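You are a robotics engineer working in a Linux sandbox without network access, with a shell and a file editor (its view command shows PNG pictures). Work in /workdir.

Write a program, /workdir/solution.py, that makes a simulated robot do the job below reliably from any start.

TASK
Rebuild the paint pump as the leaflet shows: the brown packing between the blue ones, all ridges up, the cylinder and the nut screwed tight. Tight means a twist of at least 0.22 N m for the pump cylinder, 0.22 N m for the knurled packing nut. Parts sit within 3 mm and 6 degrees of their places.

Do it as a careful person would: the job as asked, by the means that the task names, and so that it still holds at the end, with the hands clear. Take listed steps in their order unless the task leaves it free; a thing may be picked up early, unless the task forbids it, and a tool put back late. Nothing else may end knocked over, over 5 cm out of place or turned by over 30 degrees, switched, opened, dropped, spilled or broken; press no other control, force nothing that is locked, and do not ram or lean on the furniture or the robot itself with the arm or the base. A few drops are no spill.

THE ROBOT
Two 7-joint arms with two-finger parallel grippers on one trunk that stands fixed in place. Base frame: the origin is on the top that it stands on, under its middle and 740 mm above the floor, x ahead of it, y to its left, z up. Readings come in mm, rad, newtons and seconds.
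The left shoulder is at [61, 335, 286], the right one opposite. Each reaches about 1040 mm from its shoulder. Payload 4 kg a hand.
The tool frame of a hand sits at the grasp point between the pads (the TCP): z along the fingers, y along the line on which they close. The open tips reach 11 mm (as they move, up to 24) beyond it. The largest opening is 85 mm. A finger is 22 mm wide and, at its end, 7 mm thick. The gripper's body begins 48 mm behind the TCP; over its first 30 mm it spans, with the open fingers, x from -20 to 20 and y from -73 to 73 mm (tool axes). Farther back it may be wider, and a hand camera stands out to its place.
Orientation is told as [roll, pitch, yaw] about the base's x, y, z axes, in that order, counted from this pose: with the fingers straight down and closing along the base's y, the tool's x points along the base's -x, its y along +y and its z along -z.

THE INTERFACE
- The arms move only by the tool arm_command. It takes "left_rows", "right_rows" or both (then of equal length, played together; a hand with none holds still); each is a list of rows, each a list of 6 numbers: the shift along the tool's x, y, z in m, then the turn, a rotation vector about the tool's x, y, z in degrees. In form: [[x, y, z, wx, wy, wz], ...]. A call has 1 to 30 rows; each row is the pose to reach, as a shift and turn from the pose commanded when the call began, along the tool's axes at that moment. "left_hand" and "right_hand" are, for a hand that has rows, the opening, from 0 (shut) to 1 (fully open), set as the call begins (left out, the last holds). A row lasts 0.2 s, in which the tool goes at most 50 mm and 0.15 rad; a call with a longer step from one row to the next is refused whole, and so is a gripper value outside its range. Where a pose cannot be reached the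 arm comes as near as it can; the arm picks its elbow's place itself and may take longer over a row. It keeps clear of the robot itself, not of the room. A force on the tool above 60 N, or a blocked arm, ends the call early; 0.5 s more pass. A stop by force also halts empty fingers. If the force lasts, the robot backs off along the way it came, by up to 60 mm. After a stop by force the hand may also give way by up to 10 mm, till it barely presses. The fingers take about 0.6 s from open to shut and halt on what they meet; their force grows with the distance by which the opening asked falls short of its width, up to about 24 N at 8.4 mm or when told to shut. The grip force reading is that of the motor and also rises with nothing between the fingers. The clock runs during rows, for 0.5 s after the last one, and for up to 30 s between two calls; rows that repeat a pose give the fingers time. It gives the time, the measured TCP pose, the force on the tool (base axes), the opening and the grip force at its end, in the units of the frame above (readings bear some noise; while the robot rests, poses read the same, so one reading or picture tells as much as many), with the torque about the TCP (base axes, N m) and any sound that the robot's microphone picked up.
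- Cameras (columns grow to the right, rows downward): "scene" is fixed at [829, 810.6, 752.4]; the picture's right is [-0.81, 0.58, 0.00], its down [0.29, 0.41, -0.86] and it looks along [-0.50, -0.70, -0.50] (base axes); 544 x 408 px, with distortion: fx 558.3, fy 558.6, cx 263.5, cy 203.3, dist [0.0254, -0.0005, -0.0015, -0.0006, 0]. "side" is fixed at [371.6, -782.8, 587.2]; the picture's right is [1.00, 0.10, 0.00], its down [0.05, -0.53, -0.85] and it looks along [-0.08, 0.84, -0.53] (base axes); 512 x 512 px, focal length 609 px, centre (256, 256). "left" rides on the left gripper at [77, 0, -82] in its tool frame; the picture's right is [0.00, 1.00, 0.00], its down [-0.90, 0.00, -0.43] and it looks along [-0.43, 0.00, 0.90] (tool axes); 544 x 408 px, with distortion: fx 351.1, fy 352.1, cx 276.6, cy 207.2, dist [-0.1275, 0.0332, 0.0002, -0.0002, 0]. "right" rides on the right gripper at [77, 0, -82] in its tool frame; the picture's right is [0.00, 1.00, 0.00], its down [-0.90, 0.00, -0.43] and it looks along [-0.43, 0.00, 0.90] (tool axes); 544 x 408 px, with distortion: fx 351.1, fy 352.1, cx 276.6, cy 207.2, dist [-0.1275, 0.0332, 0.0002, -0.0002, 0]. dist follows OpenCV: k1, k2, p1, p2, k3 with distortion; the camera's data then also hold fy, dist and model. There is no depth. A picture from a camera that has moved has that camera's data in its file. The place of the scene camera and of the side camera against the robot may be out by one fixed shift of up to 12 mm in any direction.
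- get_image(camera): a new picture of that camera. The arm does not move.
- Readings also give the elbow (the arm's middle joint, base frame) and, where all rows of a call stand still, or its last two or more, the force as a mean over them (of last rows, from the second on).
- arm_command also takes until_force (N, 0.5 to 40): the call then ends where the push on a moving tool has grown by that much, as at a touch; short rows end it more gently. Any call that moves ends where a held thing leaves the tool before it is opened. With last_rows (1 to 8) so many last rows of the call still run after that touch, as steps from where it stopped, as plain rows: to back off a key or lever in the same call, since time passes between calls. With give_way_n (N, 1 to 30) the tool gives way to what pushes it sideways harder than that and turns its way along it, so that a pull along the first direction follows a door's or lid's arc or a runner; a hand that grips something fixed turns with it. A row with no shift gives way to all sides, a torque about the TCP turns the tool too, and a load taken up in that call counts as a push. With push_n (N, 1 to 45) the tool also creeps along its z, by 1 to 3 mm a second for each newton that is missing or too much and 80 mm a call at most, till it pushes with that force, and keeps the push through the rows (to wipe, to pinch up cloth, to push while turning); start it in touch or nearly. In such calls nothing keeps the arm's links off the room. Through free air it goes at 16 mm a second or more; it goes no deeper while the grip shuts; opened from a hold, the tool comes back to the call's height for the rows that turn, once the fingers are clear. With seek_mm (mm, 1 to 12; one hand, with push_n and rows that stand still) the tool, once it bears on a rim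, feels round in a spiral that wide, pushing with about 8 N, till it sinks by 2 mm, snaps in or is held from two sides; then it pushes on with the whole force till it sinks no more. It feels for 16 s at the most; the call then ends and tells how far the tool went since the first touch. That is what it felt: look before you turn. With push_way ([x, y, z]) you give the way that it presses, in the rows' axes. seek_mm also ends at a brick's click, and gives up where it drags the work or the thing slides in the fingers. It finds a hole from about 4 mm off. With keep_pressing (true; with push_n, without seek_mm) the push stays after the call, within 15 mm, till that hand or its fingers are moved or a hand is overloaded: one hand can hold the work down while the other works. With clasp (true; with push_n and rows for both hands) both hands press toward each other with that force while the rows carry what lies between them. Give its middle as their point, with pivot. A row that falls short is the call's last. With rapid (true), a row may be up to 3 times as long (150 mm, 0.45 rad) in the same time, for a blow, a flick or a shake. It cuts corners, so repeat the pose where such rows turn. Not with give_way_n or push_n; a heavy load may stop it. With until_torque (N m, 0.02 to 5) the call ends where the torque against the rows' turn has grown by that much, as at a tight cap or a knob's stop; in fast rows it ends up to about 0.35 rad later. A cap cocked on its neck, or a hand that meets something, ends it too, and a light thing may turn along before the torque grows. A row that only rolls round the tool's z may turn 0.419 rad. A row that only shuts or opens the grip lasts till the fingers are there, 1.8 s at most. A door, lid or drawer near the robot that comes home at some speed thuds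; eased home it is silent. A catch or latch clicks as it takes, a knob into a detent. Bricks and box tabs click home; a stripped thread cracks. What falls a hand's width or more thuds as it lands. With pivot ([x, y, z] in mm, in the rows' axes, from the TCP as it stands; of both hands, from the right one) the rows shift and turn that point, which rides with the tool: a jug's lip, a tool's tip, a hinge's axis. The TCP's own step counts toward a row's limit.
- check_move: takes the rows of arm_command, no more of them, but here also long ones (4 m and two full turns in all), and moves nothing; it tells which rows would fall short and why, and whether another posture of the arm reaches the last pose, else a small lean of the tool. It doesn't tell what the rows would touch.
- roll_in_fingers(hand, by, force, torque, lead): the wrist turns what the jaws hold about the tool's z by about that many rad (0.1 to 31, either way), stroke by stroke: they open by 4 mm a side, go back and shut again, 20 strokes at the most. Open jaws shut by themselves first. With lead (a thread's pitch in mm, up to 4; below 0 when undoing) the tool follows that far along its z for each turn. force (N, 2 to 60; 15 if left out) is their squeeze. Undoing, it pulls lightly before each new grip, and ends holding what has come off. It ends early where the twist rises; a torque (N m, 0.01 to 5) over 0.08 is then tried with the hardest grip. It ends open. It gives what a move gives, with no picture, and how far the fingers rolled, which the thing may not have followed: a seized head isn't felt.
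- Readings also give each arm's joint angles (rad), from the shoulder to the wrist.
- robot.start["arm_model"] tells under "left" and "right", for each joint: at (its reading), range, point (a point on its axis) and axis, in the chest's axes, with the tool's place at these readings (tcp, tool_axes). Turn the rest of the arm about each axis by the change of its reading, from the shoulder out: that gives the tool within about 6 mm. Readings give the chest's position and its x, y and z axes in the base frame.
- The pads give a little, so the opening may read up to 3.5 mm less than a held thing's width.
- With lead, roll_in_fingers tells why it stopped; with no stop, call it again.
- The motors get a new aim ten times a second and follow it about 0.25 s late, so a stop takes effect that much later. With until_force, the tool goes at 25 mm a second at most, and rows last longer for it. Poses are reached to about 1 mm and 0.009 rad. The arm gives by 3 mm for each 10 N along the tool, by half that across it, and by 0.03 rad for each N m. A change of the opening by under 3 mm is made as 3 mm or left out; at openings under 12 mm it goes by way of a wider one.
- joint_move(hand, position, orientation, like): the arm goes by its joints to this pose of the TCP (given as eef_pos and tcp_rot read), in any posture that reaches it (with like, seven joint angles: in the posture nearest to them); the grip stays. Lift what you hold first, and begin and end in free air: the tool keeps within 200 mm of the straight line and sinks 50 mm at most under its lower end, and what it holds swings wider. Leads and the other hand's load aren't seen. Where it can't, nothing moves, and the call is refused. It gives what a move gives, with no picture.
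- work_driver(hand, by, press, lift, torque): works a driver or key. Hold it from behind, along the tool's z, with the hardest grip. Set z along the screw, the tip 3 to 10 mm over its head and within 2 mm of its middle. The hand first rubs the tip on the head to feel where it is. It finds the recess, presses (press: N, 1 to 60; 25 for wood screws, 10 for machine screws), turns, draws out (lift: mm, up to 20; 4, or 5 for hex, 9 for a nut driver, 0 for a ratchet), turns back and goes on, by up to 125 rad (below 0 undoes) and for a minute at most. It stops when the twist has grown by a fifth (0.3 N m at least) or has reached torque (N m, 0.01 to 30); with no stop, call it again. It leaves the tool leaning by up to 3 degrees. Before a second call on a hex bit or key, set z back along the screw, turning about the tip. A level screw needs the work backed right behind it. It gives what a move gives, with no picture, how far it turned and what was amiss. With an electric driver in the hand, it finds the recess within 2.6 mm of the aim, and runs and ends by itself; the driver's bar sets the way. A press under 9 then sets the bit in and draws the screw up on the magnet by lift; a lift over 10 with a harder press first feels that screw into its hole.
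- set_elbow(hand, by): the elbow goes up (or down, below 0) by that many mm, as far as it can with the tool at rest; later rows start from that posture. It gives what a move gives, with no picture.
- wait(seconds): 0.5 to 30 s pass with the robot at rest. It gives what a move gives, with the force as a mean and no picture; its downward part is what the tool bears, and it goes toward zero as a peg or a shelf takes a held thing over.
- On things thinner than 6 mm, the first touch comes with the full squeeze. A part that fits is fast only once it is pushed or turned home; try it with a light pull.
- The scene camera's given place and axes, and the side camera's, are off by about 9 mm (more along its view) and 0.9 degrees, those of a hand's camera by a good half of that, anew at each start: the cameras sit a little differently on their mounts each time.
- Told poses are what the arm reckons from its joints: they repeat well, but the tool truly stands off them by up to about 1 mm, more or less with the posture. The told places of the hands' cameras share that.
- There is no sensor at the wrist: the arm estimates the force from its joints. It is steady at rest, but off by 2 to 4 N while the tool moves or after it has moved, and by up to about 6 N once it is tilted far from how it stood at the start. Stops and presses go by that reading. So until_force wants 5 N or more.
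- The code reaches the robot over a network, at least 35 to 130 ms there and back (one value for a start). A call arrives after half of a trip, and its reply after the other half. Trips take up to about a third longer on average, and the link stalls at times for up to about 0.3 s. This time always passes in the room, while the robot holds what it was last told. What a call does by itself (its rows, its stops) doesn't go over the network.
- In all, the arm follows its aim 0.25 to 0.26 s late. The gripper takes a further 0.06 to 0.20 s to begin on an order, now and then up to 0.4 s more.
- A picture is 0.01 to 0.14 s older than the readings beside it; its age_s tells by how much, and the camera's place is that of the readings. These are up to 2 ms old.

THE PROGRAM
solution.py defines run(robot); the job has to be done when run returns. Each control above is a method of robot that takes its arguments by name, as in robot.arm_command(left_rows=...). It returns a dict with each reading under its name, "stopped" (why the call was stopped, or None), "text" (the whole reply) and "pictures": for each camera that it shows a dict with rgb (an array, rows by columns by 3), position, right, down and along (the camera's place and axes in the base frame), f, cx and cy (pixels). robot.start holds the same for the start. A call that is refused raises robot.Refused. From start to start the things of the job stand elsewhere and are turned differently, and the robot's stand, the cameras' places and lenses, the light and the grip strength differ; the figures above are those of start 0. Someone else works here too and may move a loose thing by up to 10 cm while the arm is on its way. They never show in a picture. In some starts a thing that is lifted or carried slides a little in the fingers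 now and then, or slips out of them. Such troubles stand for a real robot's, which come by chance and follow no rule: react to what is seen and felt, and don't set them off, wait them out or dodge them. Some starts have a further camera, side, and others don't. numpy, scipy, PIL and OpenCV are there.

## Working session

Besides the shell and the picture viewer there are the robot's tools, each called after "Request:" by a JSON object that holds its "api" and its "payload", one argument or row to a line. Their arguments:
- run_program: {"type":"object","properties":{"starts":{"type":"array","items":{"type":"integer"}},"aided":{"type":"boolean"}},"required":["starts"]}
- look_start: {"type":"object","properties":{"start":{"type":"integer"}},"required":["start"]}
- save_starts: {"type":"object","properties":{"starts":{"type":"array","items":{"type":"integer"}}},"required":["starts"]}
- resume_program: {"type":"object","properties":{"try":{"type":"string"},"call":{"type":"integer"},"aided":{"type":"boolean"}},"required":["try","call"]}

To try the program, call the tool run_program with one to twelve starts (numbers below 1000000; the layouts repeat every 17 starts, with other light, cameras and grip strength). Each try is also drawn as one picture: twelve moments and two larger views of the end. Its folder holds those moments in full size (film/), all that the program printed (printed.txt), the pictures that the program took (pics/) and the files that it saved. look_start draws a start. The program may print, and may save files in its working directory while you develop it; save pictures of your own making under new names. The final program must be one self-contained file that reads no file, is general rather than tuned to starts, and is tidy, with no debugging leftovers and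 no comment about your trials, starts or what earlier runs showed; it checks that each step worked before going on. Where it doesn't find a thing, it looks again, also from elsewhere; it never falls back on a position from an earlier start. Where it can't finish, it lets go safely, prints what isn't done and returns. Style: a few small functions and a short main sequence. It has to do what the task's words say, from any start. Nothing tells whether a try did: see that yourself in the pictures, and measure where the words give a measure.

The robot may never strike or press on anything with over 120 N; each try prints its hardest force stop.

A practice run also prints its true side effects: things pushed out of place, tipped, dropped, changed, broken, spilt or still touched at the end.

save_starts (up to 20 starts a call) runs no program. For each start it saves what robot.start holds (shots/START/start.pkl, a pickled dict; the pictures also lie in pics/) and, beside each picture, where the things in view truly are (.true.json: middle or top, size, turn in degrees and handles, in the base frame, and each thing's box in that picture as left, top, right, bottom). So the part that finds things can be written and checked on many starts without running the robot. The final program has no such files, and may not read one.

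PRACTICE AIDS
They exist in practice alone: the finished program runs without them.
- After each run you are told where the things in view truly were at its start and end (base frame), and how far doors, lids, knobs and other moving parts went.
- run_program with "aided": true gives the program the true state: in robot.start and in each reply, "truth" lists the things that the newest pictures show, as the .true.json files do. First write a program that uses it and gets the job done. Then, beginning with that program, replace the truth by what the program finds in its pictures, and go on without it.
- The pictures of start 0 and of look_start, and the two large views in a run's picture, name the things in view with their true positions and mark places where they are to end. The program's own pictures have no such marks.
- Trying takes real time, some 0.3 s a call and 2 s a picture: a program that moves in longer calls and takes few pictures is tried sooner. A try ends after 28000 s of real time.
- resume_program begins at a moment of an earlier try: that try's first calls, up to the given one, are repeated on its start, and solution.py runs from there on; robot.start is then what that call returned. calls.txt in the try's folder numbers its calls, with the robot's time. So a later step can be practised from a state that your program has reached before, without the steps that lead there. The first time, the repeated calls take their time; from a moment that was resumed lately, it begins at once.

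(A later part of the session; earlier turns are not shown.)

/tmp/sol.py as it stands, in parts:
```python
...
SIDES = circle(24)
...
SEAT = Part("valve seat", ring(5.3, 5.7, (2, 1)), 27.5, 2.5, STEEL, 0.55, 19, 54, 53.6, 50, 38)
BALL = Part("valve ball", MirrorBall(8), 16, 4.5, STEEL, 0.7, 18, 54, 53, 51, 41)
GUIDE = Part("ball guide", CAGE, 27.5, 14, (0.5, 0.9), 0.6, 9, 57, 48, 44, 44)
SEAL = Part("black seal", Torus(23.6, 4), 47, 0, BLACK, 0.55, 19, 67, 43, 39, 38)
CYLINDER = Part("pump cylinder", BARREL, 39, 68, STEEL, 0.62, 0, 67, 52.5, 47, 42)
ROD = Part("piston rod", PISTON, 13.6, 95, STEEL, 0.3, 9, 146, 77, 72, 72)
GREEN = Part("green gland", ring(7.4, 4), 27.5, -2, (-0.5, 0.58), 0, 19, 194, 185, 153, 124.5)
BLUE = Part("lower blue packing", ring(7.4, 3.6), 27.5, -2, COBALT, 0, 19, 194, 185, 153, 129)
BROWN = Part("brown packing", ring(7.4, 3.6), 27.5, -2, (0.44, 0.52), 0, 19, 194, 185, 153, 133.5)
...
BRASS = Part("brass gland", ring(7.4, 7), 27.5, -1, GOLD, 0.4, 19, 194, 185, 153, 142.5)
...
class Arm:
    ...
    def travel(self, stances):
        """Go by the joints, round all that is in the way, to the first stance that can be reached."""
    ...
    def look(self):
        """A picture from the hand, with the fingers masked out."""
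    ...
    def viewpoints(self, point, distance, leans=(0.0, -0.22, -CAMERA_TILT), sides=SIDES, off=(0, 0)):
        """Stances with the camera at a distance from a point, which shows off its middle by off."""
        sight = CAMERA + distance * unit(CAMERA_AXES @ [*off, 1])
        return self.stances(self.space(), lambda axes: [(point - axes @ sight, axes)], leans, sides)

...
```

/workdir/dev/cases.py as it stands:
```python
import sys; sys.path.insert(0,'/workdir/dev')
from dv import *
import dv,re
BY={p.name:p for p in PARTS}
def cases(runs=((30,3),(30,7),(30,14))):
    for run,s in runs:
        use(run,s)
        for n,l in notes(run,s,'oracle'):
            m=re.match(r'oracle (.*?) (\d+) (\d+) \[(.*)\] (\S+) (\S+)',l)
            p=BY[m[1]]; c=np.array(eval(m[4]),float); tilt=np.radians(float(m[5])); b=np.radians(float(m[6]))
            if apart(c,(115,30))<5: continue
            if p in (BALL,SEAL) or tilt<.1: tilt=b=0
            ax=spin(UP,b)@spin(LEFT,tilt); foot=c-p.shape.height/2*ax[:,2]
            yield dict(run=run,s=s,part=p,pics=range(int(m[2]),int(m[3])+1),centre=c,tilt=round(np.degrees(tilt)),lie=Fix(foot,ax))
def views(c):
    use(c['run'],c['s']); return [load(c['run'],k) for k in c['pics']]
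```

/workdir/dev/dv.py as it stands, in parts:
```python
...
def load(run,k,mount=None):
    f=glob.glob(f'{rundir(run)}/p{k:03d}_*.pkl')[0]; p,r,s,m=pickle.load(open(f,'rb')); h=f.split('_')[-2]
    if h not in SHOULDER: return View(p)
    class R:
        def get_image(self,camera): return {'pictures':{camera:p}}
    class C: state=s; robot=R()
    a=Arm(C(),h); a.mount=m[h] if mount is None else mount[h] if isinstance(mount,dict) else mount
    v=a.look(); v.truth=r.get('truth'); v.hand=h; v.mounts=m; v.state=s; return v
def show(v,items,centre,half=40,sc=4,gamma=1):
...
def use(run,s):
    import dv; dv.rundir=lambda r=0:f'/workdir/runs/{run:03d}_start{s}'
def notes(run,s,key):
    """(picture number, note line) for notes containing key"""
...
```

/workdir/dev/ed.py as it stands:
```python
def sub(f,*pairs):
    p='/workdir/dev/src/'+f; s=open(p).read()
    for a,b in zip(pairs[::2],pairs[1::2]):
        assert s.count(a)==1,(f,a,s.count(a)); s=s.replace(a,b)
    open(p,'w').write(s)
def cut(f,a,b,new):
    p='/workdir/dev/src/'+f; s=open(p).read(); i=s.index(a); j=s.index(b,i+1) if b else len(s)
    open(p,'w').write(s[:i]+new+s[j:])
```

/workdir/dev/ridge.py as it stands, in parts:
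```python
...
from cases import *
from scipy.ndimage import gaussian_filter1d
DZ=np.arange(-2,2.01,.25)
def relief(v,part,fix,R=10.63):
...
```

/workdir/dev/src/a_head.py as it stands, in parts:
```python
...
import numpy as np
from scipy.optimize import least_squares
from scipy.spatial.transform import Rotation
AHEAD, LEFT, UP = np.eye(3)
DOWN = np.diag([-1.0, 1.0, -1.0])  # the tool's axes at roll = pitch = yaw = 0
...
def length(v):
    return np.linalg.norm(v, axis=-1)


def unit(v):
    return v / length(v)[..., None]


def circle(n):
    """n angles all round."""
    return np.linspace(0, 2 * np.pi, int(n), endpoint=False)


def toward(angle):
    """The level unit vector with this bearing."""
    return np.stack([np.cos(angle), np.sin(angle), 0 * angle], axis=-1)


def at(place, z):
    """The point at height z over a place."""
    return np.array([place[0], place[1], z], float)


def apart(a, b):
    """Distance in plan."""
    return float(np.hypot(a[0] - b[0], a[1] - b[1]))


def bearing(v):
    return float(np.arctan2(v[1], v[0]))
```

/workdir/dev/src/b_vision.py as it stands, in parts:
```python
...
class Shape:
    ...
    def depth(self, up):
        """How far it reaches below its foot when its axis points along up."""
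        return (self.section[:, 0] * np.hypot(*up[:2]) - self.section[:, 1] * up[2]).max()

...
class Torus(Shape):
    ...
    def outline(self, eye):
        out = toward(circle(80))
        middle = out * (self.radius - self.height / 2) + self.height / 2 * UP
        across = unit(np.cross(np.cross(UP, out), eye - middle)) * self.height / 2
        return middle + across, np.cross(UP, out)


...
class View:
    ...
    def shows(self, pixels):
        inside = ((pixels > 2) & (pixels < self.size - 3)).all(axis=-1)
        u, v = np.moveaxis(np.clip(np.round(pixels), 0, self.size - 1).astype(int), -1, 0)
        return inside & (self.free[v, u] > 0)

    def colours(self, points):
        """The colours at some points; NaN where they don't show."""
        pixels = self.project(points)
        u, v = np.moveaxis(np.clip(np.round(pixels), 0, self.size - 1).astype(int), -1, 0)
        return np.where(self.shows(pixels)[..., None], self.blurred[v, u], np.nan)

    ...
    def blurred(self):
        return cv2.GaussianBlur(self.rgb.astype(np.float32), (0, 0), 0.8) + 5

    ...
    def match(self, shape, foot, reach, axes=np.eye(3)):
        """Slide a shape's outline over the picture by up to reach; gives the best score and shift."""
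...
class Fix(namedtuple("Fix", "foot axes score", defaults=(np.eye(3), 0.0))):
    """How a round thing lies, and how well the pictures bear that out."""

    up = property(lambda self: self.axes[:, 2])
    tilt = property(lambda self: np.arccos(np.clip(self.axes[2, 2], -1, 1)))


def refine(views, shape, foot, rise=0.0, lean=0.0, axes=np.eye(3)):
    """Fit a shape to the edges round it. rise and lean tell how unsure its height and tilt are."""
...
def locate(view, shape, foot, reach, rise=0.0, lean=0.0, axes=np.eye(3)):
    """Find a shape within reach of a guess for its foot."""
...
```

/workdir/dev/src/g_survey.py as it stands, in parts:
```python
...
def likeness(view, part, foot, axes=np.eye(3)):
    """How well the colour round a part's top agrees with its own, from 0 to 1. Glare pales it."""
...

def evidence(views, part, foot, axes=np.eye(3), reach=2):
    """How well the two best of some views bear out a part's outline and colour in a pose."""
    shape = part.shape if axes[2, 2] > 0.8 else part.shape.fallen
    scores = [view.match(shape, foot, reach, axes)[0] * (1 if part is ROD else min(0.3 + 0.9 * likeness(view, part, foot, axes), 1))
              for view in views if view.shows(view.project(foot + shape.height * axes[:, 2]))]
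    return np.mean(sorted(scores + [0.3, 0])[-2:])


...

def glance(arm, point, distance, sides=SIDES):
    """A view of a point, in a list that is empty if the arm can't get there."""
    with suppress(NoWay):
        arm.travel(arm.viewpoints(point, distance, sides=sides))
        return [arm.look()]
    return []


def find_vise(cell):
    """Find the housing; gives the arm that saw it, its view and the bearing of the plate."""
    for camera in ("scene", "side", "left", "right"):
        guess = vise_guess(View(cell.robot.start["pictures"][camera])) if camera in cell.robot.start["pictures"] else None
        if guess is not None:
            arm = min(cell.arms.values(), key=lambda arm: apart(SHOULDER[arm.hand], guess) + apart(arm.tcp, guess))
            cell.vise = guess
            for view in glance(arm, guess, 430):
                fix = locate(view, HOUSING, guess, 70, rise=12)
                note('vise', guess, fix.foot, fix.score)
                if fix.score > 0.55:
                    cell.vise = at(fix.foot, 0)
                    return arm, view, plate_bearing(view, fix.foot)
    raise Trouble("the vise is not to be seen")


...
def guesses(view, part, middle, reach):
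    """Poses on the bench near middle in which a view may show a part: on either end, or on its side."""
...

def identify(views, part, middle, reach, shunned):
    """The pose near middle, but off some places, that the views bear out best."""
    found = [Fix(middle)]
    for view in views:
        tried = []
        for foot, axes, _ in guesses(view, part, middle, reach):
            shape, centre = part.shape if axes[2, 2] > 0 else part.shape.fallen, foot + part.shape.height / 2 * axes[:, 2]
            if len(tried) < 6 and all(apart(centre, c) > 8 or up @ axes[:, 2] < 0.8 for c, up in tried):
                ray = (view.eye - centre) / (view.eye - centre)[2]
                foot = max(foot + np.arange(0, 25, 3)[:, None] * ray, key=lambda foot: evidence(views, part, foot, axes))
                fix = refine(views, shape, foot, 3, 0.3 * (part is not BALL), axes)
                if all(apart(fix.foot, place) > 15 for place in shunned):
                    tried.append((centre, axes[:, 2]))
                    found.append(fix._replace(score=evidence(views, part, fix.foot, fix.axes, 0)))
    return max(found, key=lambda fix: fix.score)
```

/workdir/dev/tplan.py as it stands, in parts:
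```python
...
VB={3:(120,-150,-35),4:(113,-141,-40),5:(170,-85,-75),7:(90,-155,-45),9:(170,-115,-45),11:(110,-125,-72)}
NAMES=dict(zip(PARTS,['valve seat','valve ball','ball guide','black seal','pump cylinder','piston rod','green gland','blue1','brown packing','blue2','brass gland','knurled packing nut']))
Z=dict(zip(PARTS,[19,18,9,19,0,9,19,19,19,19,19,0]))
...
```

View /tmp/g.png

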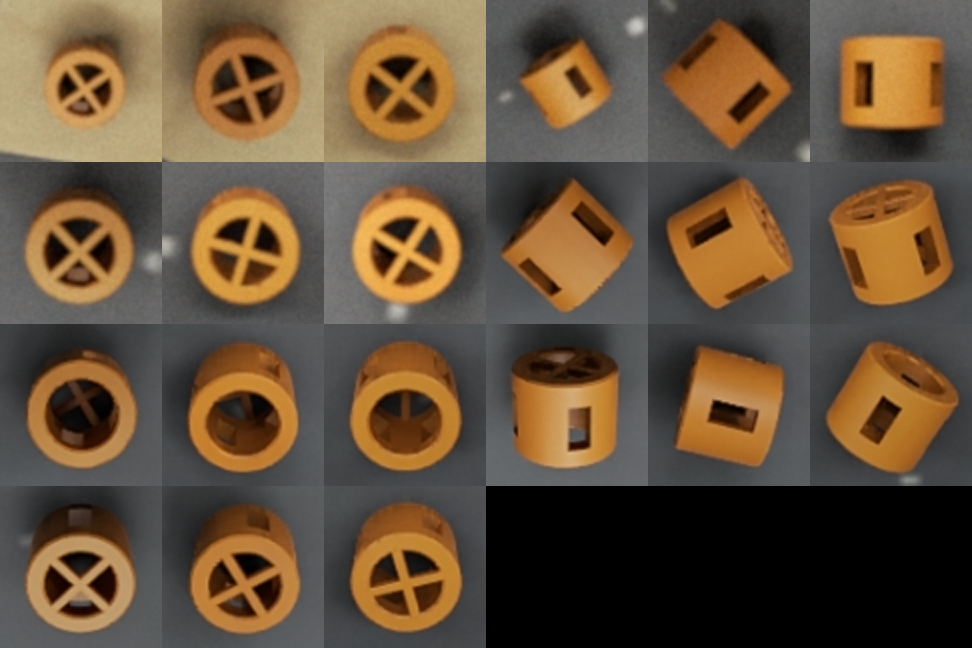

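```bash
cd /workdir && cp -r dev/src dev/old/src_030 && cat > /tmp/e.py <<'E'
import sys; sys.path.insert(0,'/workdir/dev')
from ed import *
sub('b_vision.py','''        u, v = np.moveaxis(np.clip(np.round(pixels), 0, self.size - 1).astype(int), -1, 0)
        return np.where(self.shows(pixels)[..., None], self.blurred[v, u], np.nan)
''','''        found = cv2.remap(self.blurred, pixels.reshape(1, -1, 2).astype(np.float32), None, cv2.INTER_LINEAR)
        return np.where(self.shows(pixels)[..., None], found.reshape(np.shape(points)), np.nan)
''')
cut('g_survey.py','def glance(','def find_vise','''def glance(arm, point, distance, **limits):
    """A view of a point, in a list that is empty if the arm can't get there."""
    with suppress(NoWay):
        arm.travel(arm.viewpoints(point, distance, **limits))
        return [arm.look()]
    return []


def views_round(arm, point, distance, **limits):
    """Views of a point from up to three sides, one after the other."""
    sides = SIDES
    for _ in range(3):
        for view in glance(arm, point, distance, sides=sides, **limits):
            yield view
            sides = sides[np.cos(sides - bearing(view.tool_axes[:, 0])) < 0.6]


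''')
cut('g_survey.py','def identify(',None,'''def identify(views, part, middle, reach):
    """The poses near middle in which some views show something like a part, the clearest first."""
    found = []
    for view in views:
        tried = []
        for foot, axes, _ in guesses(view, part, middle, reach):
            shape, centre = part.shape if axes[2, 2] > 0 else part.shape.fallen, foot + part.shape.height / 2 * axes[:, 2]
            if len(tried) < 6 and all(apart(centre, c) > 8 or up @ axes[:, 2] < 0.8 for c, up in tried):
                tried.append((centre, axes[:, 2]))
                ray = (view.eye - centre) / (view.eye - centre)[2]
                foot = max(foot + np.arange(0, 40, 3)[:, None] * ray, key=lambda foot: evidence(views, part, foot, axes))
                fix = refine(views, shape, foot, 3, 0.3 * (part is not BALL), axes)
                if fix.foot[2] - shape.depth(fix.up) > -5:
                    found.append(fix._replace(score=evidence(views, part, fix.foot, fix.axes, 0)))
    return sorted(found, key=lambda fix: -fix.score)


def on_its_head(views, part, foot):
    """Whether a part whose ends have the same outline shows its underside: the guide has a cross on top,
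    and the crease round a packing or a gland lies over its rim on the ridge's side, under it on the other."""
    def light(view, radius, rise=0.0):
        return np.log(view.colours(foot + (part.shape.height + rise) * UP + radius * toward(circle(64))).sum(axis=1))

    def crease(rise):
        steps = np.nan_to_num([light(view, 11.1, rise) - light(view, 10.1, rise) for view in views])
        return 0.02 + np.abs(gaussian_filter1d(steps, 2, mode="wrap")).mean()

    if part is GUIDE:
        return np.nanmean([light(view, 0) - light(view, 11.5) for view in views])
    return np.log(crease(1.2) / crease(-1.2))


def at_rest(views, part, fix, let_go):
    """Put a pose exactly level where the views allow it, with the right end up. On its side, a part whose ends
    look alike is taken to point the way it was let go."""
    shape, alike = part.shape, part.shape.radius < 15 and part is not ROD
    middle = fix.foot + shape.height / 2 * fix.up
    axes = np.eye(3) if fix.up[2] > 0 or alike or part is SEAL else DOWN
    foot = refine(views, shape if axes[2, 2] > 0 else shape.fallen, middle - shape.height / 2 * axes[:, 2], 3, 0, axes).foot
    return foot, evidence(views, part, foot, axes, 0)
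''')
sub('a_head.py','from scipy.optimize','from scipy.ndimage import gaussian_filter1d\nfrom scipy.optimize')
E
python3 /tmp/e.py && cat > dev/tid.py <<'E'
import sys,time; sys.path.insert(0,'/workdir/dev')
from cases import *
rng=np.random.default_rng(0)
for i,c in enumerate(cases()):
    p=c['part']
    if i%2!=int(sys.argv[1]): continue
    vs=[v for v in views(c) if length(v.eye-c['centre'])<200+p.shape.height/2][-3:]
    out=f"{i:2d} {c['s']:2d} {p.name[-8:]:8s} {c['tilt']:3d} n{len(vs)}"
    fs=identify(vs,p,at(c['centre']+rng.uniform(-1,1,3)*6,0),20)
    if not fs: print(out,'none'); continue
    f=fs[0]; mid=f.foot+p.shape.height/2*f.up
    out+=f" | {f.score:.2f} err {length(mid-c['centre']):4.1f} dz {mid[2]-c['centre'][2]:4.1f} tilt {np.degrees(f.tilt):3.0f}"
    foot,sc=at_rest(vs,p,f,np.zeros(3))
    out+=f" | level {sc:.2f} z {foot[2]:4.1f} xy {apart(foot,c['centre']):.1f}"
    if p.shape.radius<15 and p not in (BALL,SEAT,ROD) and c['tilt'] in (0,180): out+=f" head {on_its_head(vs,p,foot):5.2f} "+' '.join(f"{on_its_head([v],p,foot):5.2f}@{np.degrees(np.arccos(unit(v.eye-foot)[2])):.0f}" for v in vs)
    print(out,flush=True)
E
(python3 dev/tid.py 0 > /tmp/t0 2>&1 & python3 dev/tid.py 1 > /tmp/t1 2>&1; wait); sort -k3,3 -k1,1n /tmp/t0 /tmp/t1
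```

```text
13  3  packing 180 n2 | 0.91 err  1.3 dz  1.1 tilt   2 | level 0.91 z  1.3 xy 0.7 head -0.29 -0.36@13 -0.23@13
14  3  packing   0 n2 | 0.94 err  2.1 dz  1.9 tilt   2 | level 0.94 z  1.8 xy 0.7 head  0.02  0.02@1  0.03@1
15  3  packing 180 n2 | 0.93 err  2.1 dz  1.8 tilt   1 | level 0.93 z  2.1 xy 1.0 head -0.21 -0.35@13 -0.07@13
16  3  packing   0 n2 | 0.93 err  1.6 dz  1.3 tilt   3 | level 0.93 z  1.6 xy 1.0 head  0.05  0.06@13  0.04@1
17  3  packing 180 n2 | 0.92 err  1.5 dz  1.4 tilt   1 | level 0.92 z  1.6 xy 0.4 head -0.28 -0.35@13 -0.23@13
18  3  packing   0 n2 | 0.94 err  2.3 dz  2.1 tilt   3 | level 0.94 z  2.3 xy 0.8 head  0.09  0.14@13  0.03@1
39  7  packing   0 n3 | 0.95 err  1.4 dz  1.3 tilt   1 | level 0.95 z  1.6 xy 0.4 head  0.70  0.56@25  0.74@25  0.91@25
40  7  packing 180 n2 | 0.94 err  2.7 dz  2.7 tilt   4 | level 0.94 z  2.7 xy 0.2 head -0.00 -0.00@1 -0.00@1
41  7  packing   0 n2 | 0.95 err  2.9 dz  2.8 tilt   2 | level 0.95 z  2.9 xy 0.7 head  0.05  0.07@1  0.03@1
42  7  packing 180 n3 | 0.95 err  2.3 dz  2.3 tilt   2 | level 0.95 z  2.5 xy 0.3 head -0.22 -0.56@14  0.01@1 -0.24@14
43  7  packing   0 n2 | 0.95 err  3.1 dz  3.0 tilt   0 | level 0.95 z  3.1 xy 0.5 head  0.13  0.18@14  0.08@1
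 7  3 ack seal   0 n3 | 0.80 err  2.8 dz -1.9 tilt   6 | level 0.77 z -0.8 xy 2.0
29  7 ack seal   0 n3 | 0.84 err  2.5 dz -2.2 tilt   5 | level 0.80 z -1.3 xy 1.2
55 14 ack seal   0 n3 | 0.20 err 44.5 dz 38.6 tilt   7 | level 0.20 z 38.2 xy 22.2
 8  3 cylinder   0 n3 | 0.85 err  1.6 dz  1.3 tilt   0 | level 0.86 z  1.3 xy 0.9
30  7 cylinder  94 n3 | 0.49 err  1.3 dz -0.8 tilt  95 | level 0.25 z 71.8 xy 1.5
31  7 cylinder   0 n3 | 0.81 err  0.5 dz  0.3 tilt   0 | level 0.80 z  0.3 xy 0.5
56 14 cylinder  94 n3 | 0.50 err  0.5 dz  0.4 tilt  95 | level 0.24 z 74.7 xy 0.4
57 14 cylinder   0 n3 | 0.83 err  0.8 dz  0.2 tilt   0 | level 0.82 z  0.2 xy 0.8
11  3 en gland 180 n2 | 0.87 err  1.1 dz  0.8 tilt   0 | level 0.87 z  1.8 xy 0.7 head  0.03  0.06@13  0.00@13
12  3 en gland   0 n2 | 0.92 err  2.0 dz  1.8 tilt   1 | level 0.91 z  2.8 xy 0.9 head  0.19  0.29@13  0.11@13
34  7 en gland 180 n3 | 0.93 err  1.1 dz  1.1 tilt   2 | level 0.93 z  2.2 xy 0.4 head  0.01  0.02@1 -0.01@14  0.01@1
35  7 en gland  90 n2 | 0.58 err  2.1 dz  2.0 tilt  86 | level 0.21 z 12.6 xy 0.3
36  7 en gland  90 n2 | 0.58 err  3.1 dz  3.1 tilt  95 | level 0.21 z 14.0 xy 0.2
37  7 en gland   0 n2 | 0.93 err  2.0 dz  1.9 tilt   2 | level 0.93 z  2.7 xy 0.7 head  0.06  0.07@1  0.04@1
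38  7 en gland   0 n0 none
21  3 king nut   0 n1 | 0.55 err  1.3 dz -1.0 tilt   2 | level 0.55 z -1.1 xy 0.8
22  3 king nut   0 n1 | 0.55 err  2.0 dz -1.7 tilt   2 | level 0.55 z -1.7 xy 0.9
46  7 king nut  90 n2 | 0.65 err  3.5 dz -3.5 tilt  92 | level 0.26 z 32.1 xy 0.3
47  7 king nut   0 n2 | 0.85 err  2.0 dz -1.9 tilt   2 | level 0.86 z -1.8 xy 0.7
 4  3 ll guide   0 n2 | 0.75 err  0.8 dz  0.1 tilt   2 | level 0.75 z  9.6 xy 0.9 head -0.01 -0.02@12 -0.00@12
 5  3 ll guide  90 n2 | 0.79 err  0.9 dz  0.8 tilt  90 | level 0.33 z -1.0 xy 0.7
 6  3 ll guide   0 n3 | 0.80 err  0.6 dz  0.2 tilt   0 | level 0.80 z  0.7 xy 0.6 head  0.00  0.00@12 -0.00@12  0.00@12
25  7 ll guide  90 n3 | 0.73 err  0.9 dz  0.8 tilt  91 | level 0.34 z  2.3 xy 0.3
26  7 ll guide 180 n3 | 0.90 err  0.7 dz -0.3 tilt   0 | level 0.90 z  0.2 xy 0.6 head -1.36 -1.07@25 -1.94@24 -1.06@25
27  7 ll guide  90 n3 | 0.77 err  0.4 dz  0.0 tilt  90 | level 0.37 z  2.6 xy 0.4
28  7 ll guide   0 n3 | 0.84 err  0.3 dz -0.3 tilt   0 | level 0.83 z  0.3 xy 0.3 head -0.01 -0.04@13 -0.01@25  0.00@25
51 14 ll guide  90 n3 | 0.72 err  0.7 dz -0.3 tilt  91 | level 0.39 z  1.8 xy 1.3
52 14 ll guide 180 n3 | 0.92 err  0.5 dz -0.4 tilt   1 | level 0.91 z -0.0 xy 0.2 head -1.50 -2.40@12 -1.20@24 -0.91@23
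53 14 ll guide  90 n3 | 0.81 err  0.5 dz -0.1 tilt  89 | level 0.43 z  1.8 xy 0.4
54 14 ll guide   0 n3 | 0.84 err  0.8 dz -0.6 tilt   1 | level 0.84 z -0.2 xy 0.4 head -0.01 -0.00@23 -0.02@24 -0.01@23
 0  3 lve seat 180 n3 | 0.77 err  1.2 dz  1.1 tilt   2 | level 0.76 z  1.5 xy 0.2
 1  3 lve seat   0 n2 | 0.76 err  2.3 dz  2.3 tilt   5 | level 0.75 z  2.8 xy 0.2
 2  3 lve seat   0 n3 | 0.83 err  0.6 dz -0.5 tilt   1 | level 0.83 z -0.4 xy 0.3
 3  3 lve ball   0 n3 | 0.74 err  1.6 dz  1.6 tilt   0 | level 0.76 z  1.5 xy 0.4
23  7 lve seat   0 n3 | 0.86 err  0.5 dz  0.3 tilt   2 | level 0.85 z  0.5 xy 0.4
24  7 lve ball   0 n3 | 0.74 err  2.6 dz  2.6 tilt   0 | level 0.74 z  2.5 xy 0.4
48 14 lve seat  90 n3 | 0.62 err  0.8 dz -0.2 tilt  90 | level 0.31 z 11.2 xy 1.0
49 14 lve seat   0 n3 | 0.89 err  1.6 dz -1.4 tilt  12 | level 0.90 z -0.6 xy 0.7
50 14 lve ball   0 n3 | 0.69 err  1.1 dz  1.0 tilt   0 | level 0.69 z  1.0 xy 0.4
19  3 ss gland 180 n2 | 0.89 err  0.6 dz -0.1 tilt   6 | level 0.89 z  0.2 xy 0.6 head -0.06  0.20@13 -0.28@13
20  3 ss gland   0 n2 | 0.94 err  1.7 dz  1.5 tilt   5 | level 0.93 z  1.5 xy 0.7 head  0.01  0.02@1 -0.00@1
44  7 ss gland 180 n3 | 0.93 err  1.6 dz -1.2 tilt   6 | level 0.94 z -0.4 xy 0.7 head -0.02  0.05@1 -0.14@13  0.03@1
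45  7 ss gland   0 n2 | 0.93 err  3.5 dz  3.3 tilt   7 | level 0.93 z  3.5 xy 0.7 head  0.00  0.01@1  0.00@1
 9  3 ston rod  92 n3 | 0.61 err  1.7 dz  1.7 tilt  92 | level 0.39 z 72.2 xy 0.9
10  3 ston rod   0 n3 | 0.65 err  1.1 dz -0.0 tilt   0 | level 0.64 z -0.1 xy 1.1
32  7 ston rod  92 n3 | 0.59 err  2.4 dz -2.1 tilt  91 | level 0.40 z 68.4 xy 1.2
33  7 ston rod   0 n3 | 0.76 err  1.3 dz  1.2 tilt   0 | level 0.76 z  1.2 xy 0.6
```

```bash
cd /workdir && cat > /tmp/g.py <<'E'
import sys; sys.path.insert(0,'/workdir/dev')
from cases import *
ims=[]
for i,c in enumerate(cases()):
    if c['part'] is SEAL:
        vs=views(c)[-3:]; foot=at(c['centre'],0)
        print(c['s'],c['centre'],[(round(v.match(SEAL.shape,foot,2)[0],2),round(likeness(v,SEAL,foot),2)) for v in vs])
        for f in identify(vs,SEAL,foot,20)[:3]: print('  ',f.foot,np.degrees(f.tilt).round(),round(f.score,2))
        print('  guesses',[(g.foot-foot).round(1) for g in guesses(vs[0],SEAL,foot,20)[:3]])
        f=refine(vs,SEAL.shape,foot,3,0.3); print('  refine',f.foot,np.degrees(f.tilt),f.score)
        ims+= [show(v,[(SEAL.shape,(foot,np.eye(3)))] if k==2 else [],c['centre'],half=55,sc=3) for k,v in enumerate(vs)]
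rows=[np.hstack(ims[i:i+3]) for i in range(0,len(ims),3)]
cv2.imwrite('/tmp/g.png',np.vstack(rows))
E
python3 /tmp/g.py
```

```text
3 [220. -58.   2.] [(0.84, 0.56), (0.85, 0.34), (0.84, 0.44)]
   [220.53 -56.51  -1.47] 7.0 0.81
   [220.64 -56.61  -1.22] 7.0 0.81
   [220.44 -56.31  -1.63] 6.0 0.78
  guesses [array([0.8, 2. , 0. ]), array([-43.6,   0.8,   0. ]), array([-42.4,  18.8,   0. ])]
  refine [220.49 -56.66  -2.84] 9.47169014521585 0.8110408782958984
7 [200.  -9.   2.] [(0.89, 0.38), (0.85, 0.62), (0.85, 0.66)]
   [199.69  -8.15  -2.22] 5.0 0.84
   [202.73   8.04  21.41] 34.0 0.22
   [203.86 -26.29  18.14] 41.0 0.2
  guesses [array([-0.4, -1.6,  0. ]), array([-43.6,  -0.4,   0. ]), array([-1.6, 42.8,  0. ])]
  refine [199.63  -8.49  -3.43] 9.150314770134525 0.8499473134676615
14 [258. -24.   2.] [(0.83, 0.44), (0.84, 0.41), (0.83, 0.31)]
   [239.05 -36.92  39.68] 5.0 0.2
   [274.67 -48.04  41.38] 3.0 0.19
   [267.22  -5.21  39.67] 2.0 0.18
  guesses [array([ 0.8, -1.6,  0. ]), array([-5.2, 42.8,  0. ]), array([ 6.8, 42.8,  0. ])]
  refine [257.51 -23.81   0.18] 14.486860700684911 0.7469690442085266
```

View /tmp/g.png

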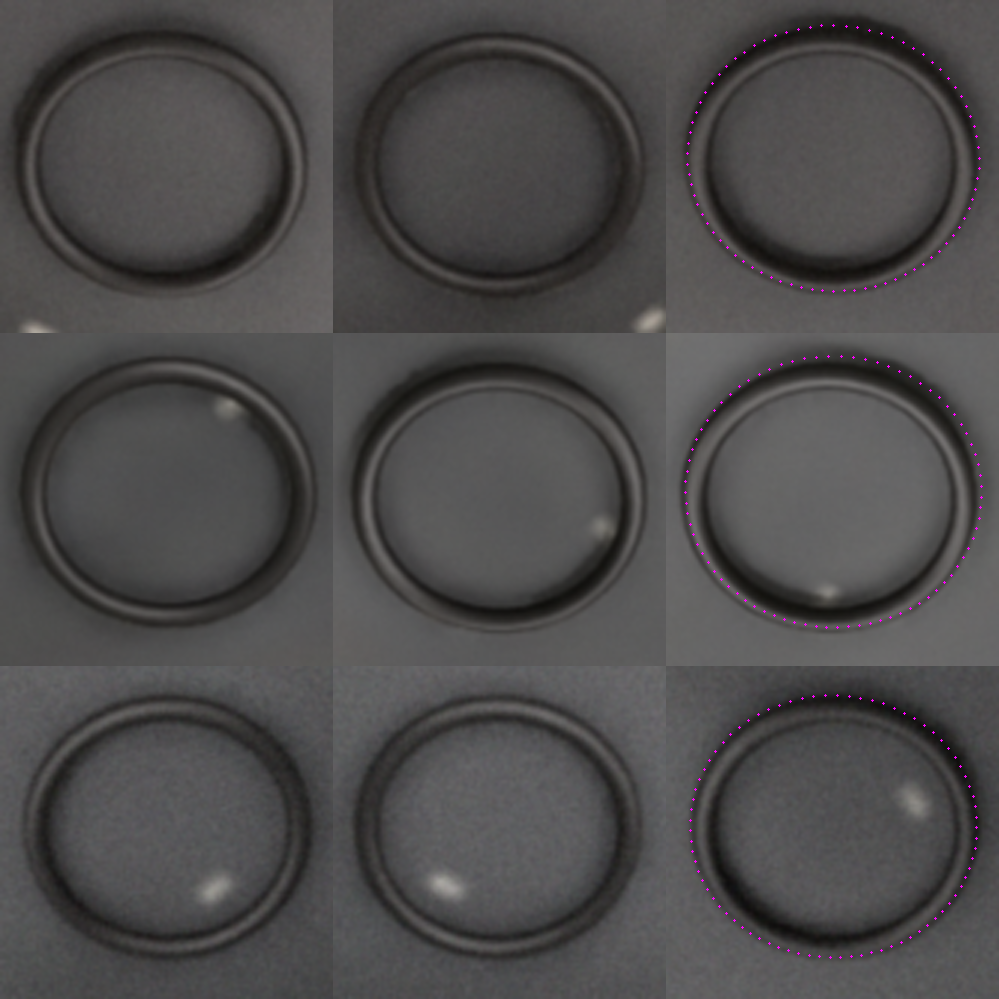

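```bash
cd /workdir && cat > /tmp/e.py <<'E'
import sys; sys.path.insert(0,'/workdir/dev')
from ed import *
sub('b_vision.py','''        return middle + across, np.cross(UP, out)
''','''        return np.vstack([middle + across, middle - across]), np.cross(UP, np.vstack([out, out]))
''','np.arccos(np.clip(self.axes[2, 2], -1, 1)))','np.arccos(np.clip(self.axes[2, 2], -1, 1)).round(2))')
sub('g_survey.py','''                fix = refine(views, shape, foot, 3, 0.3 * (part is not BALL), axes)
                if fix.foot[2] - shape.depth(fix.up) > -5:
                    found.append(fix._replace(score=evidence(views, part, fix.foot, fix.axes, 0)))
''','''                for lean in [0] * (abs(axes[2, 2]) > 0.5) + [0.3] * (part is not BALL):
                    fix = refine(views, shape, foot, 3, lean, axes)
                    if fix.foot[2] - shape.depth(fix.up) > -5:
                        found.append(fix._replace(score=evidence(views, part, fix.foot, fix.axes, 0) + 0.06 * (lean == 0)))
''')
E
python3 /tmp/e.py; python3 /tmp/g.py; cat > /tmp/s.py <<'E'
import sys; sys.path.insert(0,'/workdir/dev')
from dv import *
for run,ss in ((28,(1,2,3,4,7,10,11,13)),(29,(6,8,14,15,16,19,20,28))):
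  for s in ss:
    use(run,s); out=f'{s:2d}'
    for n,l in notes(run,s,'spot black')[:2]:
        v=load(run,n); f=np.array(l[l.index('[')+1:l.index(']')].split(),float); t=[t for t in v.truth if t['name']=='black seal'][0]
        x=locate(v,SEAL.shape,f+[1,1,0],3); out+=f" | {l.split()[-2]} -> {x.score:.2f} {(x.foot-f)[:2]}"
    n,l=notes(run,s,'inspect black')[0]; v=load(run,n); t=[t for t in v.truth if t['name']=='black seal'][0]; foot=at(t['centre'],38)
    out+=f" | insp {l.split()[-2]} -> {v.match(SEAL.shape,foot,1)[0]:.2f} like {likeness(v,SEAL,foot):.2f}"
    n,l=notes(run,s,'inspect ball guide')[0]; v=load(run,n)
    out+=f" | none {v.match(SEAL.shape,foot,1)[0]:.2f} like {likeness(v,SEAL,foot):.2f}"
    for n,l in notes(run,s,'inhand black')[:2]: out+=' h'+l.split()[-1]
    print(out)
E
python3 /tmp/s.py
```

```text
3 [220. -58.   2.] [(0.84, 0.56), (0.76, 0.34), (0.84, 0.44)]
 1 | 0.96 -> 0.91 [ 0.05 -0.11] | 0.96 -> 0.89 [ 0.06 -0.08] | insp 0.73 -> 0.65 like 0.66 | none 0.42 like 0.03 h0.87 h0.77
 2 | 0.96 -> 0.91 [ 0.02 -0.07] | 0.96 -> 0.87 [-1.09  0.02] | insp 0.77 -> 0.66 like 0.72 | none 0.41 like 0.09 h0.89 h0.83
 3 | 0.93 -> 0.91 [0.14 0.06] | 0.93 -> 0.89 [ 0.04 -0.03] | insp 0.91 -> 0.78 like 0.56 | none 0.48 like 0.06 h0.93 h0.86
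 4 | 0.94 -> 0.89 [ 0.18 -0.04] | 0.94 -> 0.90 [ 0.03 -0.03] | insp 0.94 -> 0.79 like 0.59 | none 0.62 like 0.06 h0.92 h0.87
 7 | 0.94 -> 0.89 [0.15 0.02] | 0.95 -> 0.89 [ 0.03 -0.01] | insp 0.94 -> 0.81 like 0.56 | none 0.47 like 0.16 h0.93 h0.89
10 | 0.96 -> 0.91 [ 0.07 -0.01] | 0.96 -> 0.88 [0.08 0.  ] | insp 0.7 -> 0.61 like 0.66 | none 0.58 like 0.06 h0.93 h0.87
11 | 0.94 -> 0.92 [0.15 0.06] | 0.93 -> 0.89 [ 0.07 -0.04] | insp 0.92 -> 0.80 like 0.59 | none 0.63 like 0.09 h0.94 h0.88
13 | 0.96 -> 0.94 [ 0.08 -0.06] | 0.96 -> 0.92 [ 0.06 -0.05] | insp 0.71 -> 0.65 like 0.66 | none 0.42 like 0.03 h0.87 h0.77
 6 | 0.96 -> 0.88 [0.05 0.01] | 0.96 -> 0.90 [ 0.02 -0.01] | insp 0.7 -> 0.61 like 0.69 | none 0.41 like 0.06 h0.91 h0.81
 8 | 0.96 -> 0.87 [ 0.01 -0.03] | 0.96 -> 0.87 [0.05 0.  ] | insp 0.72 -> 0.63 like 0.62 | none 0.42 like 0.22 h0.91 h0.82
14 | 0.95 -> 0.92 [ 0.02 -0.11] | 0.95 -> 0.91 [ 0.08 -0.05] | insp 0.72 -> 0.66 like 0.62 | none 0.39 like 0.09 h0.9 h0.78
15 | 0.96 -> 0.91 [ 0.07 -0.06] | 0.96 -> 0.88 [ 0.04 -0.02] | insp 0.78 -> 0.67 like 0.62 | none 0.48 like 0.03 h0.93 h0.91
16 | 0.96 -> 0.92 [0.12 0.05] | 0.96 -> 0.88 [0.07 0.  ] | insp 0.76 -> 0.67 like 0.66 | none 0.48 like 0.16 h0.92 h0.84
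19 | 0.95 -> 0.89 [ 0.01 -0.12] | 0.96 -> 0.82 [ 0.08 -0.04] | insp 0.73 -> 0.61 like 0.75 | none 0.44 like 0.09 h0.89 h0.84
20 | 0.94 -> 0.89 [0.13 0.07] | 0.95 -> 0.89 [-0.01 -0.01] | insp 0.93 -> 0.77 like 0.59 | none 0.50 like 0.09 h0.95 h0.92
28 | 0.96 -> 0.88 [-0.05  0.02] | 0.96 -> 0.84 [0.79 0.86] | insp 0.96 -> 0.92 like 0.72 | none 0.68 like 0.00 h0.91 h0.87Traceback (most recent call last):
  File "/tmp/g.py", line 8, in <module>
    for f in identify(vs,SEAL,foot,20)[:3]: print('  ',f.foot,np.degrees(f.tilt).round(),round(f.score,2))
             ~~~~~~~~^^^^^^^^^^^^^^^^^
  File "<string>", line 988, in identify
TypeError: can't multiply sequence by non-int of type 'numpy.bool'
```

```bash
cd /workdir && cat > /tmp/e.py <<'E'
import sys; sys.path.insert(0,'/workdir/dev')
from ed import *
sub('b_vision.py','''        return np.vstack([middle + across, middle - across]), np.cross(UP, np.vstack([out, out]))
''','''        return middle + across, np.cross(UP, out)
''')
sub('g_survey.py','''[0] * (abs(axes[2, 2]) > 0.5) + [0.3] * (part is not BALL):''','''(0,) if part is BALL else (0, 0.3) if abs(axes[2, 2]) > 0.5 else (0.3,):''')
E
python3 /tmp/e.py; python3 /tmp/g.py; cat > dev/tfalse.py <<'E'
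import sys,time; sys.path.insert(0,'/workdir/dev')
from cases import *
allc=list(cases())
for i in ((21,47),(46,19))[int(sys.argv[1])]:
    c=allc[i]; vs=views(c)[:3]
    for p in (SEAT,BALL,GUIDE,SEAL,CYLINDER,ROD,GREEN,BLUE,BROWN,BRASS):
        t=time.time(); fs=identify(vs,p,at(c['centre'],0),150); out=f"{i} {p.name[-8:]:8s} {time.time()-t:3.0f}s"; seen=[]
        for f in fs:
            mid=f.foot+p.shape.height/2*f.up
            if all(apart(mid,m)>15 for m in seen) and len(seen)<3: seen.append(mid); out+=f" | {f.score:.2f} {mid.round()} t{np.degrees(f.tilt):.0f}"
        print(out,flush=True)
    print(i,[(t['name'][:12],t['centre']) for t in vs[1].truth if t['centre'][2]<35])
E
(python3 dev/tfalse.py 0 > /tmp/t0 2>&1 & python3 dev/tfalse.py 1 > /tmp/t1 2>&1; wait); cat /tmp/t0 /tmp/t1
```

```text
3 [220. -58.   2.] [(0.84, 0.56), (0.85, 0.34), (0.84, 0.44)]
   [221.07 -56.4   -0.16] 0.0 0.85
   [220.48 -56.07  -0.71] 0.0 0.84
   [220.53 -56.51  -1.47] 7.0 0.81
  guesses [array([0.8, 2. , 0. ]), array([-43.6,   0.8,   0. ]), array([-42.4,  18.8,   0. ])]
  refine [220.49 -56.66  -2.84] 9.740282517223996 0.8110408782958984
7 [200.  -9.   2.] [(0.89, 0.38), (0.85, 0.62), (0.85, 0.66)]
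   [200.73  -8.8   -1.15] 0.0 0.87
   [199.54  -7.71  -1.22] 0.0 0.86
   [199.69  -8.15  -2.22] 5.0 0.84
  guesses [array([-0.4, -1.6,  0. ]), array([-43.6,  -0.4,   0. ]), array([-1.6, 42.8,  0. ])]
  refine [199.63  -8.49  -3.43] 9.167324722093172 0.8499473134676615
14 [258. -24.   2.] [(0.83, 0.44), (0.84, 0.41), (0.83, 0.31)]
   [257.06 -23.74   0.45] 0.0 0.76
   [257.17 -25.39  -2.34] 0.0 0.73
   [258.38 -24.81  -0.7 ] 0.0 0.69
  guesses [array([ 0.8, -1.6,  0. ]), array([-5.2, 42.8,  0. ]), array([ 6.8, 42.8,  0. ])]
  refine [257.51 -23.81   0.18] 14.32394487827058 0.7469690442085266
21 lve seat   9s | 0.67 [ 461. -502.   14.] t99 | 0.62 [ 376. -437.   14.] t99 | 0.62 [ 362. -301.   11.] t99
21 lve ball   2s | 0.85 [ 477. -380.   24.] t0 | 0.74 [ 467. -465.    6.] t0 | 0.68 [ 519. -264.    5.] t0
21 ll guide  15s | 0.41 [ 477. -378.   13.] t0
21 ack seal   4s | 0.36 [ 479. -384.    3.] t0 | 0.33 [ 346. -440.    4.] t0 | 0.32 [ 318. -230.   -1.] t0
21 cylinder  45s | 0.38 [ 475. -200.   31.] t96 | 0.34 [ 420. -524.   64.] t89 | 0.32 [ 495. -380.   53.] t180
21 ston rod  40s | 0.44 [ 502. -381.   92.] t0 | 0.44 [ 463. -360.   66.] t0 | 0.42 [ 464. -399.   62.] t0
21 en gland  11s | 0.34 [ 477. -378.   22.] t0 | 0.34 [ 358. -296.   17.] t84 | 0.29 [ 374. -315.   13.] t82
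21  packing  10s | 0.35 [ 477. -378.   23.] t0 | 0.31 [ 374. -315.   13.] t82 | 0.31 [ 358. -295.   16.] t84
21  packing  11s | 0.56 [ 351. -465.    5.] t0 | 0.55 [ 404. -505.    6.] t0 | 0.43 [ 455. -544.    2.] t0
21 ss gland  12s | 0.90 [ 477. -378.   22.] t0 | 0.60 [ 375. -438.   13.] t81 | 0.60 [ 355. -464.   16.] t0
21 [('knurled pack', [476.0, -379.0, 13.0]), ('packing boar', [382.0, -536.0, 11.0]), ('valve parts ', [102.0, -163.0, 15.0])]
47 lve seat   9s | 0.70 [  52. -379.   32.] t91 | 0.57 [ 258. -446.   19.] t99 | 0.54 [ 264. -548.   22.] t84
47 lve ball   2s | 0.86 [ 246. -395.    4.] t0 | 0.62 [ 152. -415.   45.] t0 | 0.54 [ 222. -304.    8.] t0
47 ll guide  14s | 0.35 [ 152. -416.   13.] t0 | 0.34 [ 292. -314.   14.] t91 | 0.34 [ 270. -306.   17.] t89
47 ack seal   3s | 0.38 [ 159. -415.   32.] t0 | 0.31 [ 287. -304.   29.] t0 | 0.27 [ 171. -403.   18.] t0
47 cylinder  54s | 0.48 [ 293. -316.   86.] t1 | 0.37 [ 264. -504.   30.] t95 | 0.34 [ 203. -386.   51.] t0
47 ston rod  42s | 0.53 [ 153. -414.   93.] t0 | 0.48 [ 210. -381.   61.] t0 | 0.48 [ 240. -416.   78.] t0
47 en gland  10s | 0.98 [ 247. -394.    3.] t0 | 0.33 [ 150. -416.   20.] t0 | 0.24 [ 290. -339.   15.] t89
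47  packing  10s | 0.35 [ 247. -394.    5.] t0 | 0.34 [ 151. -416.   22.] t0 | 0.28 [  61. -381.   41.] t91
47  packing  10s | 0.50 [ 114. -265.   23.] t85 | 0.41 [ 306. -543.   11.] t0 | 0.35 [ 247. -394.    3.] t0
47 ss gland  11s | 0.76 [ 151. -416.   20.] t0 | 0.51 [ 235. -465.   22.] t85 | 0.50 [ 144. -433.   10.] t95
47 [('green gland', [247.0, -394.0, 3.0]), ('knurled pack', [152.0, -415.0, 13.0]), ('packing boar', [334.0, -525.0, 11.0]), ('valve parts ', [102.0, -146.0, 15.0])]
46 lve seat   9s | 0.61 [ 168. -396.   22.] t87 | 0.58 [ 268. -439.   11.] t91 | 0.57 [ 238. -254.   12.] t91
46 lve ball   2s | 0.88 [ 247. -394.    5.] t0 | 0.74 [ 184. -526.    5.] t0 | 0.53 [  83. -284.    7.] t0
46 ll guide  15s | 0.35 [ 164. -395.   13.] t89 | 0.32 [ 141. -400.   12.] t0 | 0.31 [ 158. -411.   28.] t87
46 ack seal   3s | 0.37 [ 146. -414.    8.] t0 | 0.28 [ 169. -400.    5.] t0 | 0.27 [ 290. -314.   25.] t0
46 cylinder  49s | 0.47 [ 290. -317.   90.] t0 | 0.39 [ 309. -308.   49.] t180 | 0.36 [  34. -314.   26.] t89
46 ston rod  46s | 0.50 [ 250. -424.   80.] t0 | 0.48 [ 199. -403.   60.] t0 | 0.42 [ 244. -366.   93.] t0
46 en gland  11s | 0.98 [ 247. -394.    3.] t0 | 0.29 [ 286. -285.   14.] t94 | 0.28 [ 305. -331.   24.] t89
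46  packing  11s | 0.35 [ 247. -394.    3.] t0 | 0.29 [ 272. -373.   14.] t90 | 0.29 [ 236. -460.   15.] t90
46  packing  11s | 0.50 [ 106. -255.   17.] t85 | 0.35 [ 247. -394.    3.] t0 | 0.30 [ 310. -287.   26.] t101
46 ss gland  12s | 0.58 [ 153. -409.   30.] t91 | 0.48 [ 115. -263.   21.] t95 | 0.48 [  80. -281.   38.] t92
46 [('green gland', [247.0, -394.0, 3.0]), ('knurled pack', [157.0, -411.0, 25.0]), ('packing boar', [334.0, -525.0, 11.0]), ('valve parts ', [102.0, -146.0, 15.0])]
19 lve seat   9s | 0.67 [ 372. -436.   22.] t91 | 0.59 [ 292. -475.   17.] t93 | 0.58 [ 314. -342.   16.] t87
19 lve ball   2s | 0.98 [ 209. -441.    4.] t0 | 0.57 [ 304. -386.    8.] t0 | 0.50 [ 221. -303.    9.] t0
19 ll guide  15s | 0.42 [ 214. -437.   10.] t0 | 0.32 [ 351. -464.    9.] t0 | 0.32 [ 332. -361.   48.] t0
19 ack seal   3s | 0.34 [ 344. -437.   15.] t0 | 0.34 [ 332. -363.   36.] t0 | 0.31 [ 291. -314.   42.] t0
19 cylinder  50s | 0.39 [ 299. -322.   51.] t180 | 0.39 [ 296. -349.   58.] t0 | 0.39 [ 287. -308.   61.] t0
19 ston rod  39s | 0.47 [ 253. -442.   63.] t0 | 0.44 [ 266. -354.    7.] t93 | 0.43 [ 192. -242.   20.] t96
19 en gland  10s | 0.49 [ 330. -296.   21.] t104 | 0.35 [ 212. -441.   12.] t0 | 0.30 [ 372. -436.   20.] t88
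19  packing  10s | 0.35 [ 210. -440.    5.] t0 | 0.34 [ 298. -344.   32.] t0 | 0.33 [ 309. -321.   39.] t0
19  packing  10s | 0.53 [ 353. -466.   14.] t0 | 0.53 [ 371. -435.   19.] t88 | 0.43 [ 210. -440.    7.] t0
19 ss gland  11s | 0.87 [ 210. -440.    2.] t0 | 0.59 [ 353. -467.   11.] t0 | 0.57 [ 350. -421.   19.] t89
19 [('brass gland', [210.0, -440.0, 4.0]), ('knurled pack', [518.0, -347.0, 13.0]), ('valve parts ', [102.0, -163.0, 15.0]), ('packing boar', [382.0, -536.0, 11.0])]
```

```bash
cd /workdir && cat > /tmp/e.py <<'E'
import sys; sys.path.insert(0,'/workdir/dev')
from ed import *
sub('g_survey.py','''def evidence(views, part, foot, axes=np.eye(3), reach=2):
    """How well the two best of some views''','''def evidence(views, part, foot, axes=np.eye(3), reach=2, count=2):
    """How well the count best of some views''','''np.mean(sorted(scores + [0.3, 0])[-2:])''','''np.mean(sorted(scores + [0.3] * (len(scores) < count) + [0, 0])[-count:])''',
'evidence(views, part, fix.foot, fix.axes, 0) +','evidence(views, part, fix.foot, fix.axes, 0, 3) +')
E
python3 /tmp/e.py; cat > dev/tfalse.py <<'E'
import sys,time; sys.path.insert(0,'/workdir/dev')
from cases import *
allc=list(cases()); k=int(sys.argv[1])
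def row(i,p,vs,c):
    t=time.time(); fs=identify(vs,p,at(c['centre'],0),150); out=f"{i:2d} {p.name[:12]:12s} {time.time()-t:3.0f}s"; seen=[]
    others=[t['centre'] for v in vs for t in v.truth if t['name'] not in ('packing board','valve parts board') and apart(t['centre'],c['centre'])>(5 if p is c['part'] else -1)]
    for f in fs:
        mid=f.foot+p.shape.height/2*f.up
        if all(apart(mid,m)>15 for m in seen+others) and len(seen)<3: seen.append(mid); out+=f" | {f.score:.2f} {'TRUE' if apart(mid,c['centre'])<6 else mid.round()} t{np.degrees(f.tilt):.0f}"
    print(out,flush=True)
for i in ((21,),(47,))[k]:
    c=allc[i]; vs=views(c)[:3]
    for p in (SEAT,BALL,BROWN,BRASS): row(i,p,vs,c)
for i in (0,1,3,5,7,9,24,30,32,35,48,49,50,55,56,46,15,44)[k::2]:
    c=allc[i]; row(i,c['part'],views(c)[:3],c)
E
(python3 dev/tfalse.py 0 > /tmp/t0 2>&1 & python3 dev/tfalse.py 1 > /tmp/t1 2>&1; wait); cat /tmp/t0 /tmp/t1
```

```text
21 valve seat     8s | 0.56 [ 461. -502.   14.] t99 | 0.55 [ 405. -504.   10.] t0 | 0.53 [ 376. -437.   14.] t99
21 valve ball     2s | 0.69 [ 467. -465.    6.] t0 | 0.58 [ 519. -264.    5.] t0 | 0.50 [ 409. -502.   28.] t0
21 brown packin  11s | 0.55 [ 352. -466.    3.] t0 | 0.54 [ 404. -505.    6.] t0 | 0.41 [ 455. -544.    2.] t0
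21 brass gland   12s | 0.58 [ 355. -464.   16.] t0 | 0.53 [ 375. -438.   13.] t81 | 0.53 [ 407. -462.   13.] t81
 0 valve seat     9s | 0.80 TRUE t0 | 0.39 [-20.  18.  26.] t91 | 0.37 [ 63. -43.  17.] t87
 3 valve ball     2s | 0.85 TRUE t0 | 0.56 [146. -43.   3.] t0 | 0.50 [317. -85.  16.] t0
 7 black seal     4s | 0.64 TRUE t0 | 0.29 [ 66. -67.   2.] t0 | 0.28 [ 203. -177.    2.] t0
24 valve ball     2s | 0.88 TRUE t0 | 0.75 [175.  73.   4.] t0 | 0.48 [320. -83.   9.] t0
32 piston rod    39s | 0.43 TRUE t89 | 0.41 [122. -70.  13.] t94 | 0.36 [ 171. -121.   14.] t92
48 valve seat     9s | 0.72 [121.  -6.  27.] t87 | 0.66 [150. -43.  11.] t87 | 0.54 TRUE t91
50 valve ball     2s | 0.82 TRUE t0 | 0.51 [ 261. -144.   18.] t0 | 0.51 [ 258. -159.    4.] t0
56 pump cylinde  45s | 0.41 TRUE t96 | 0.30 [  55. -112.   35.] t88 | 0.28 [ 23. -12.  41.] t92
15 brown packin  10s | 0.94 TRUE t0 | 0.53 [ 354. -467.   11.] t0 | 0.43 [ 372. -436.   22.] t89
47 valve seat     8s | 0.57 [  52. -379.   32.] t91 | 0.45 [ 258. -446.   19.] t99 | 0.36 [ 261. -538.   45.] t84
47 valve ball     2s | 0.48 [ 222. -304.    8.] t0 | 0.42 [ 306. -389.    8.] t0 | 0.33 [ 267. -563.    7.] t0
47 brown packin  10s | 0.35 [ 110. -259.   12.] t95 | 0.33 [ 256. -447.   15.] t85 | 0.29 [ 306. -543.   11.] t0
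47 brass gland   11s | 0.41 [ 144. -433.   10.] t95 | 0.37 [ 111. -257.   10.] t95 | 0.35 [ 234. -466.   21.] t85
 1 valve seat     9s | 0.83 TRUE t0 | 0.50 [29. 38. 14.] t90 | 0.47 [13. 45. 34.] t92
 5 ball guide    16s | 0.73 TRUE t92
 9 piston rod    39s | 0.71 TRUE t93 | 0.35 [274.  99.  14.] t92 | 0.28 [ 75. -35.  75.] t0
30 pump cylinde  43s | 0.51 TRUE t94 | 0.27 [185.  92.  28.] t94 | 0.25 [221.  75.  26.] t92
35 green gland   11s | 0.62 TRUE t92 | 0.33 [ 333. -295.   14.] t105 | 0.20 [ 319. -310.   16.] t91
49 valve seat     8s | 0.74 TRUE t0 | 0.63 [111.  -5.   9.] t92 | 0.60 [149. -43.  17.] t87
55 black seal     4s | 0.58 TRUE t0 | 0.32 [ 195. -184.    8.] t0 | 0.27 [212. 109.   9.] t0
46 packing nut   21s | 0.70 TRUE t91 | 0.38 [ 124. -263.   60.] t86 | 0.30 [  56. -279.   64.] t89
44 brass gland   12s | 0.92 TRUE t0 | 0.45 [ 330. -449.   13.] t0 | 0.37 [ 307. -423.   17.] t84
```

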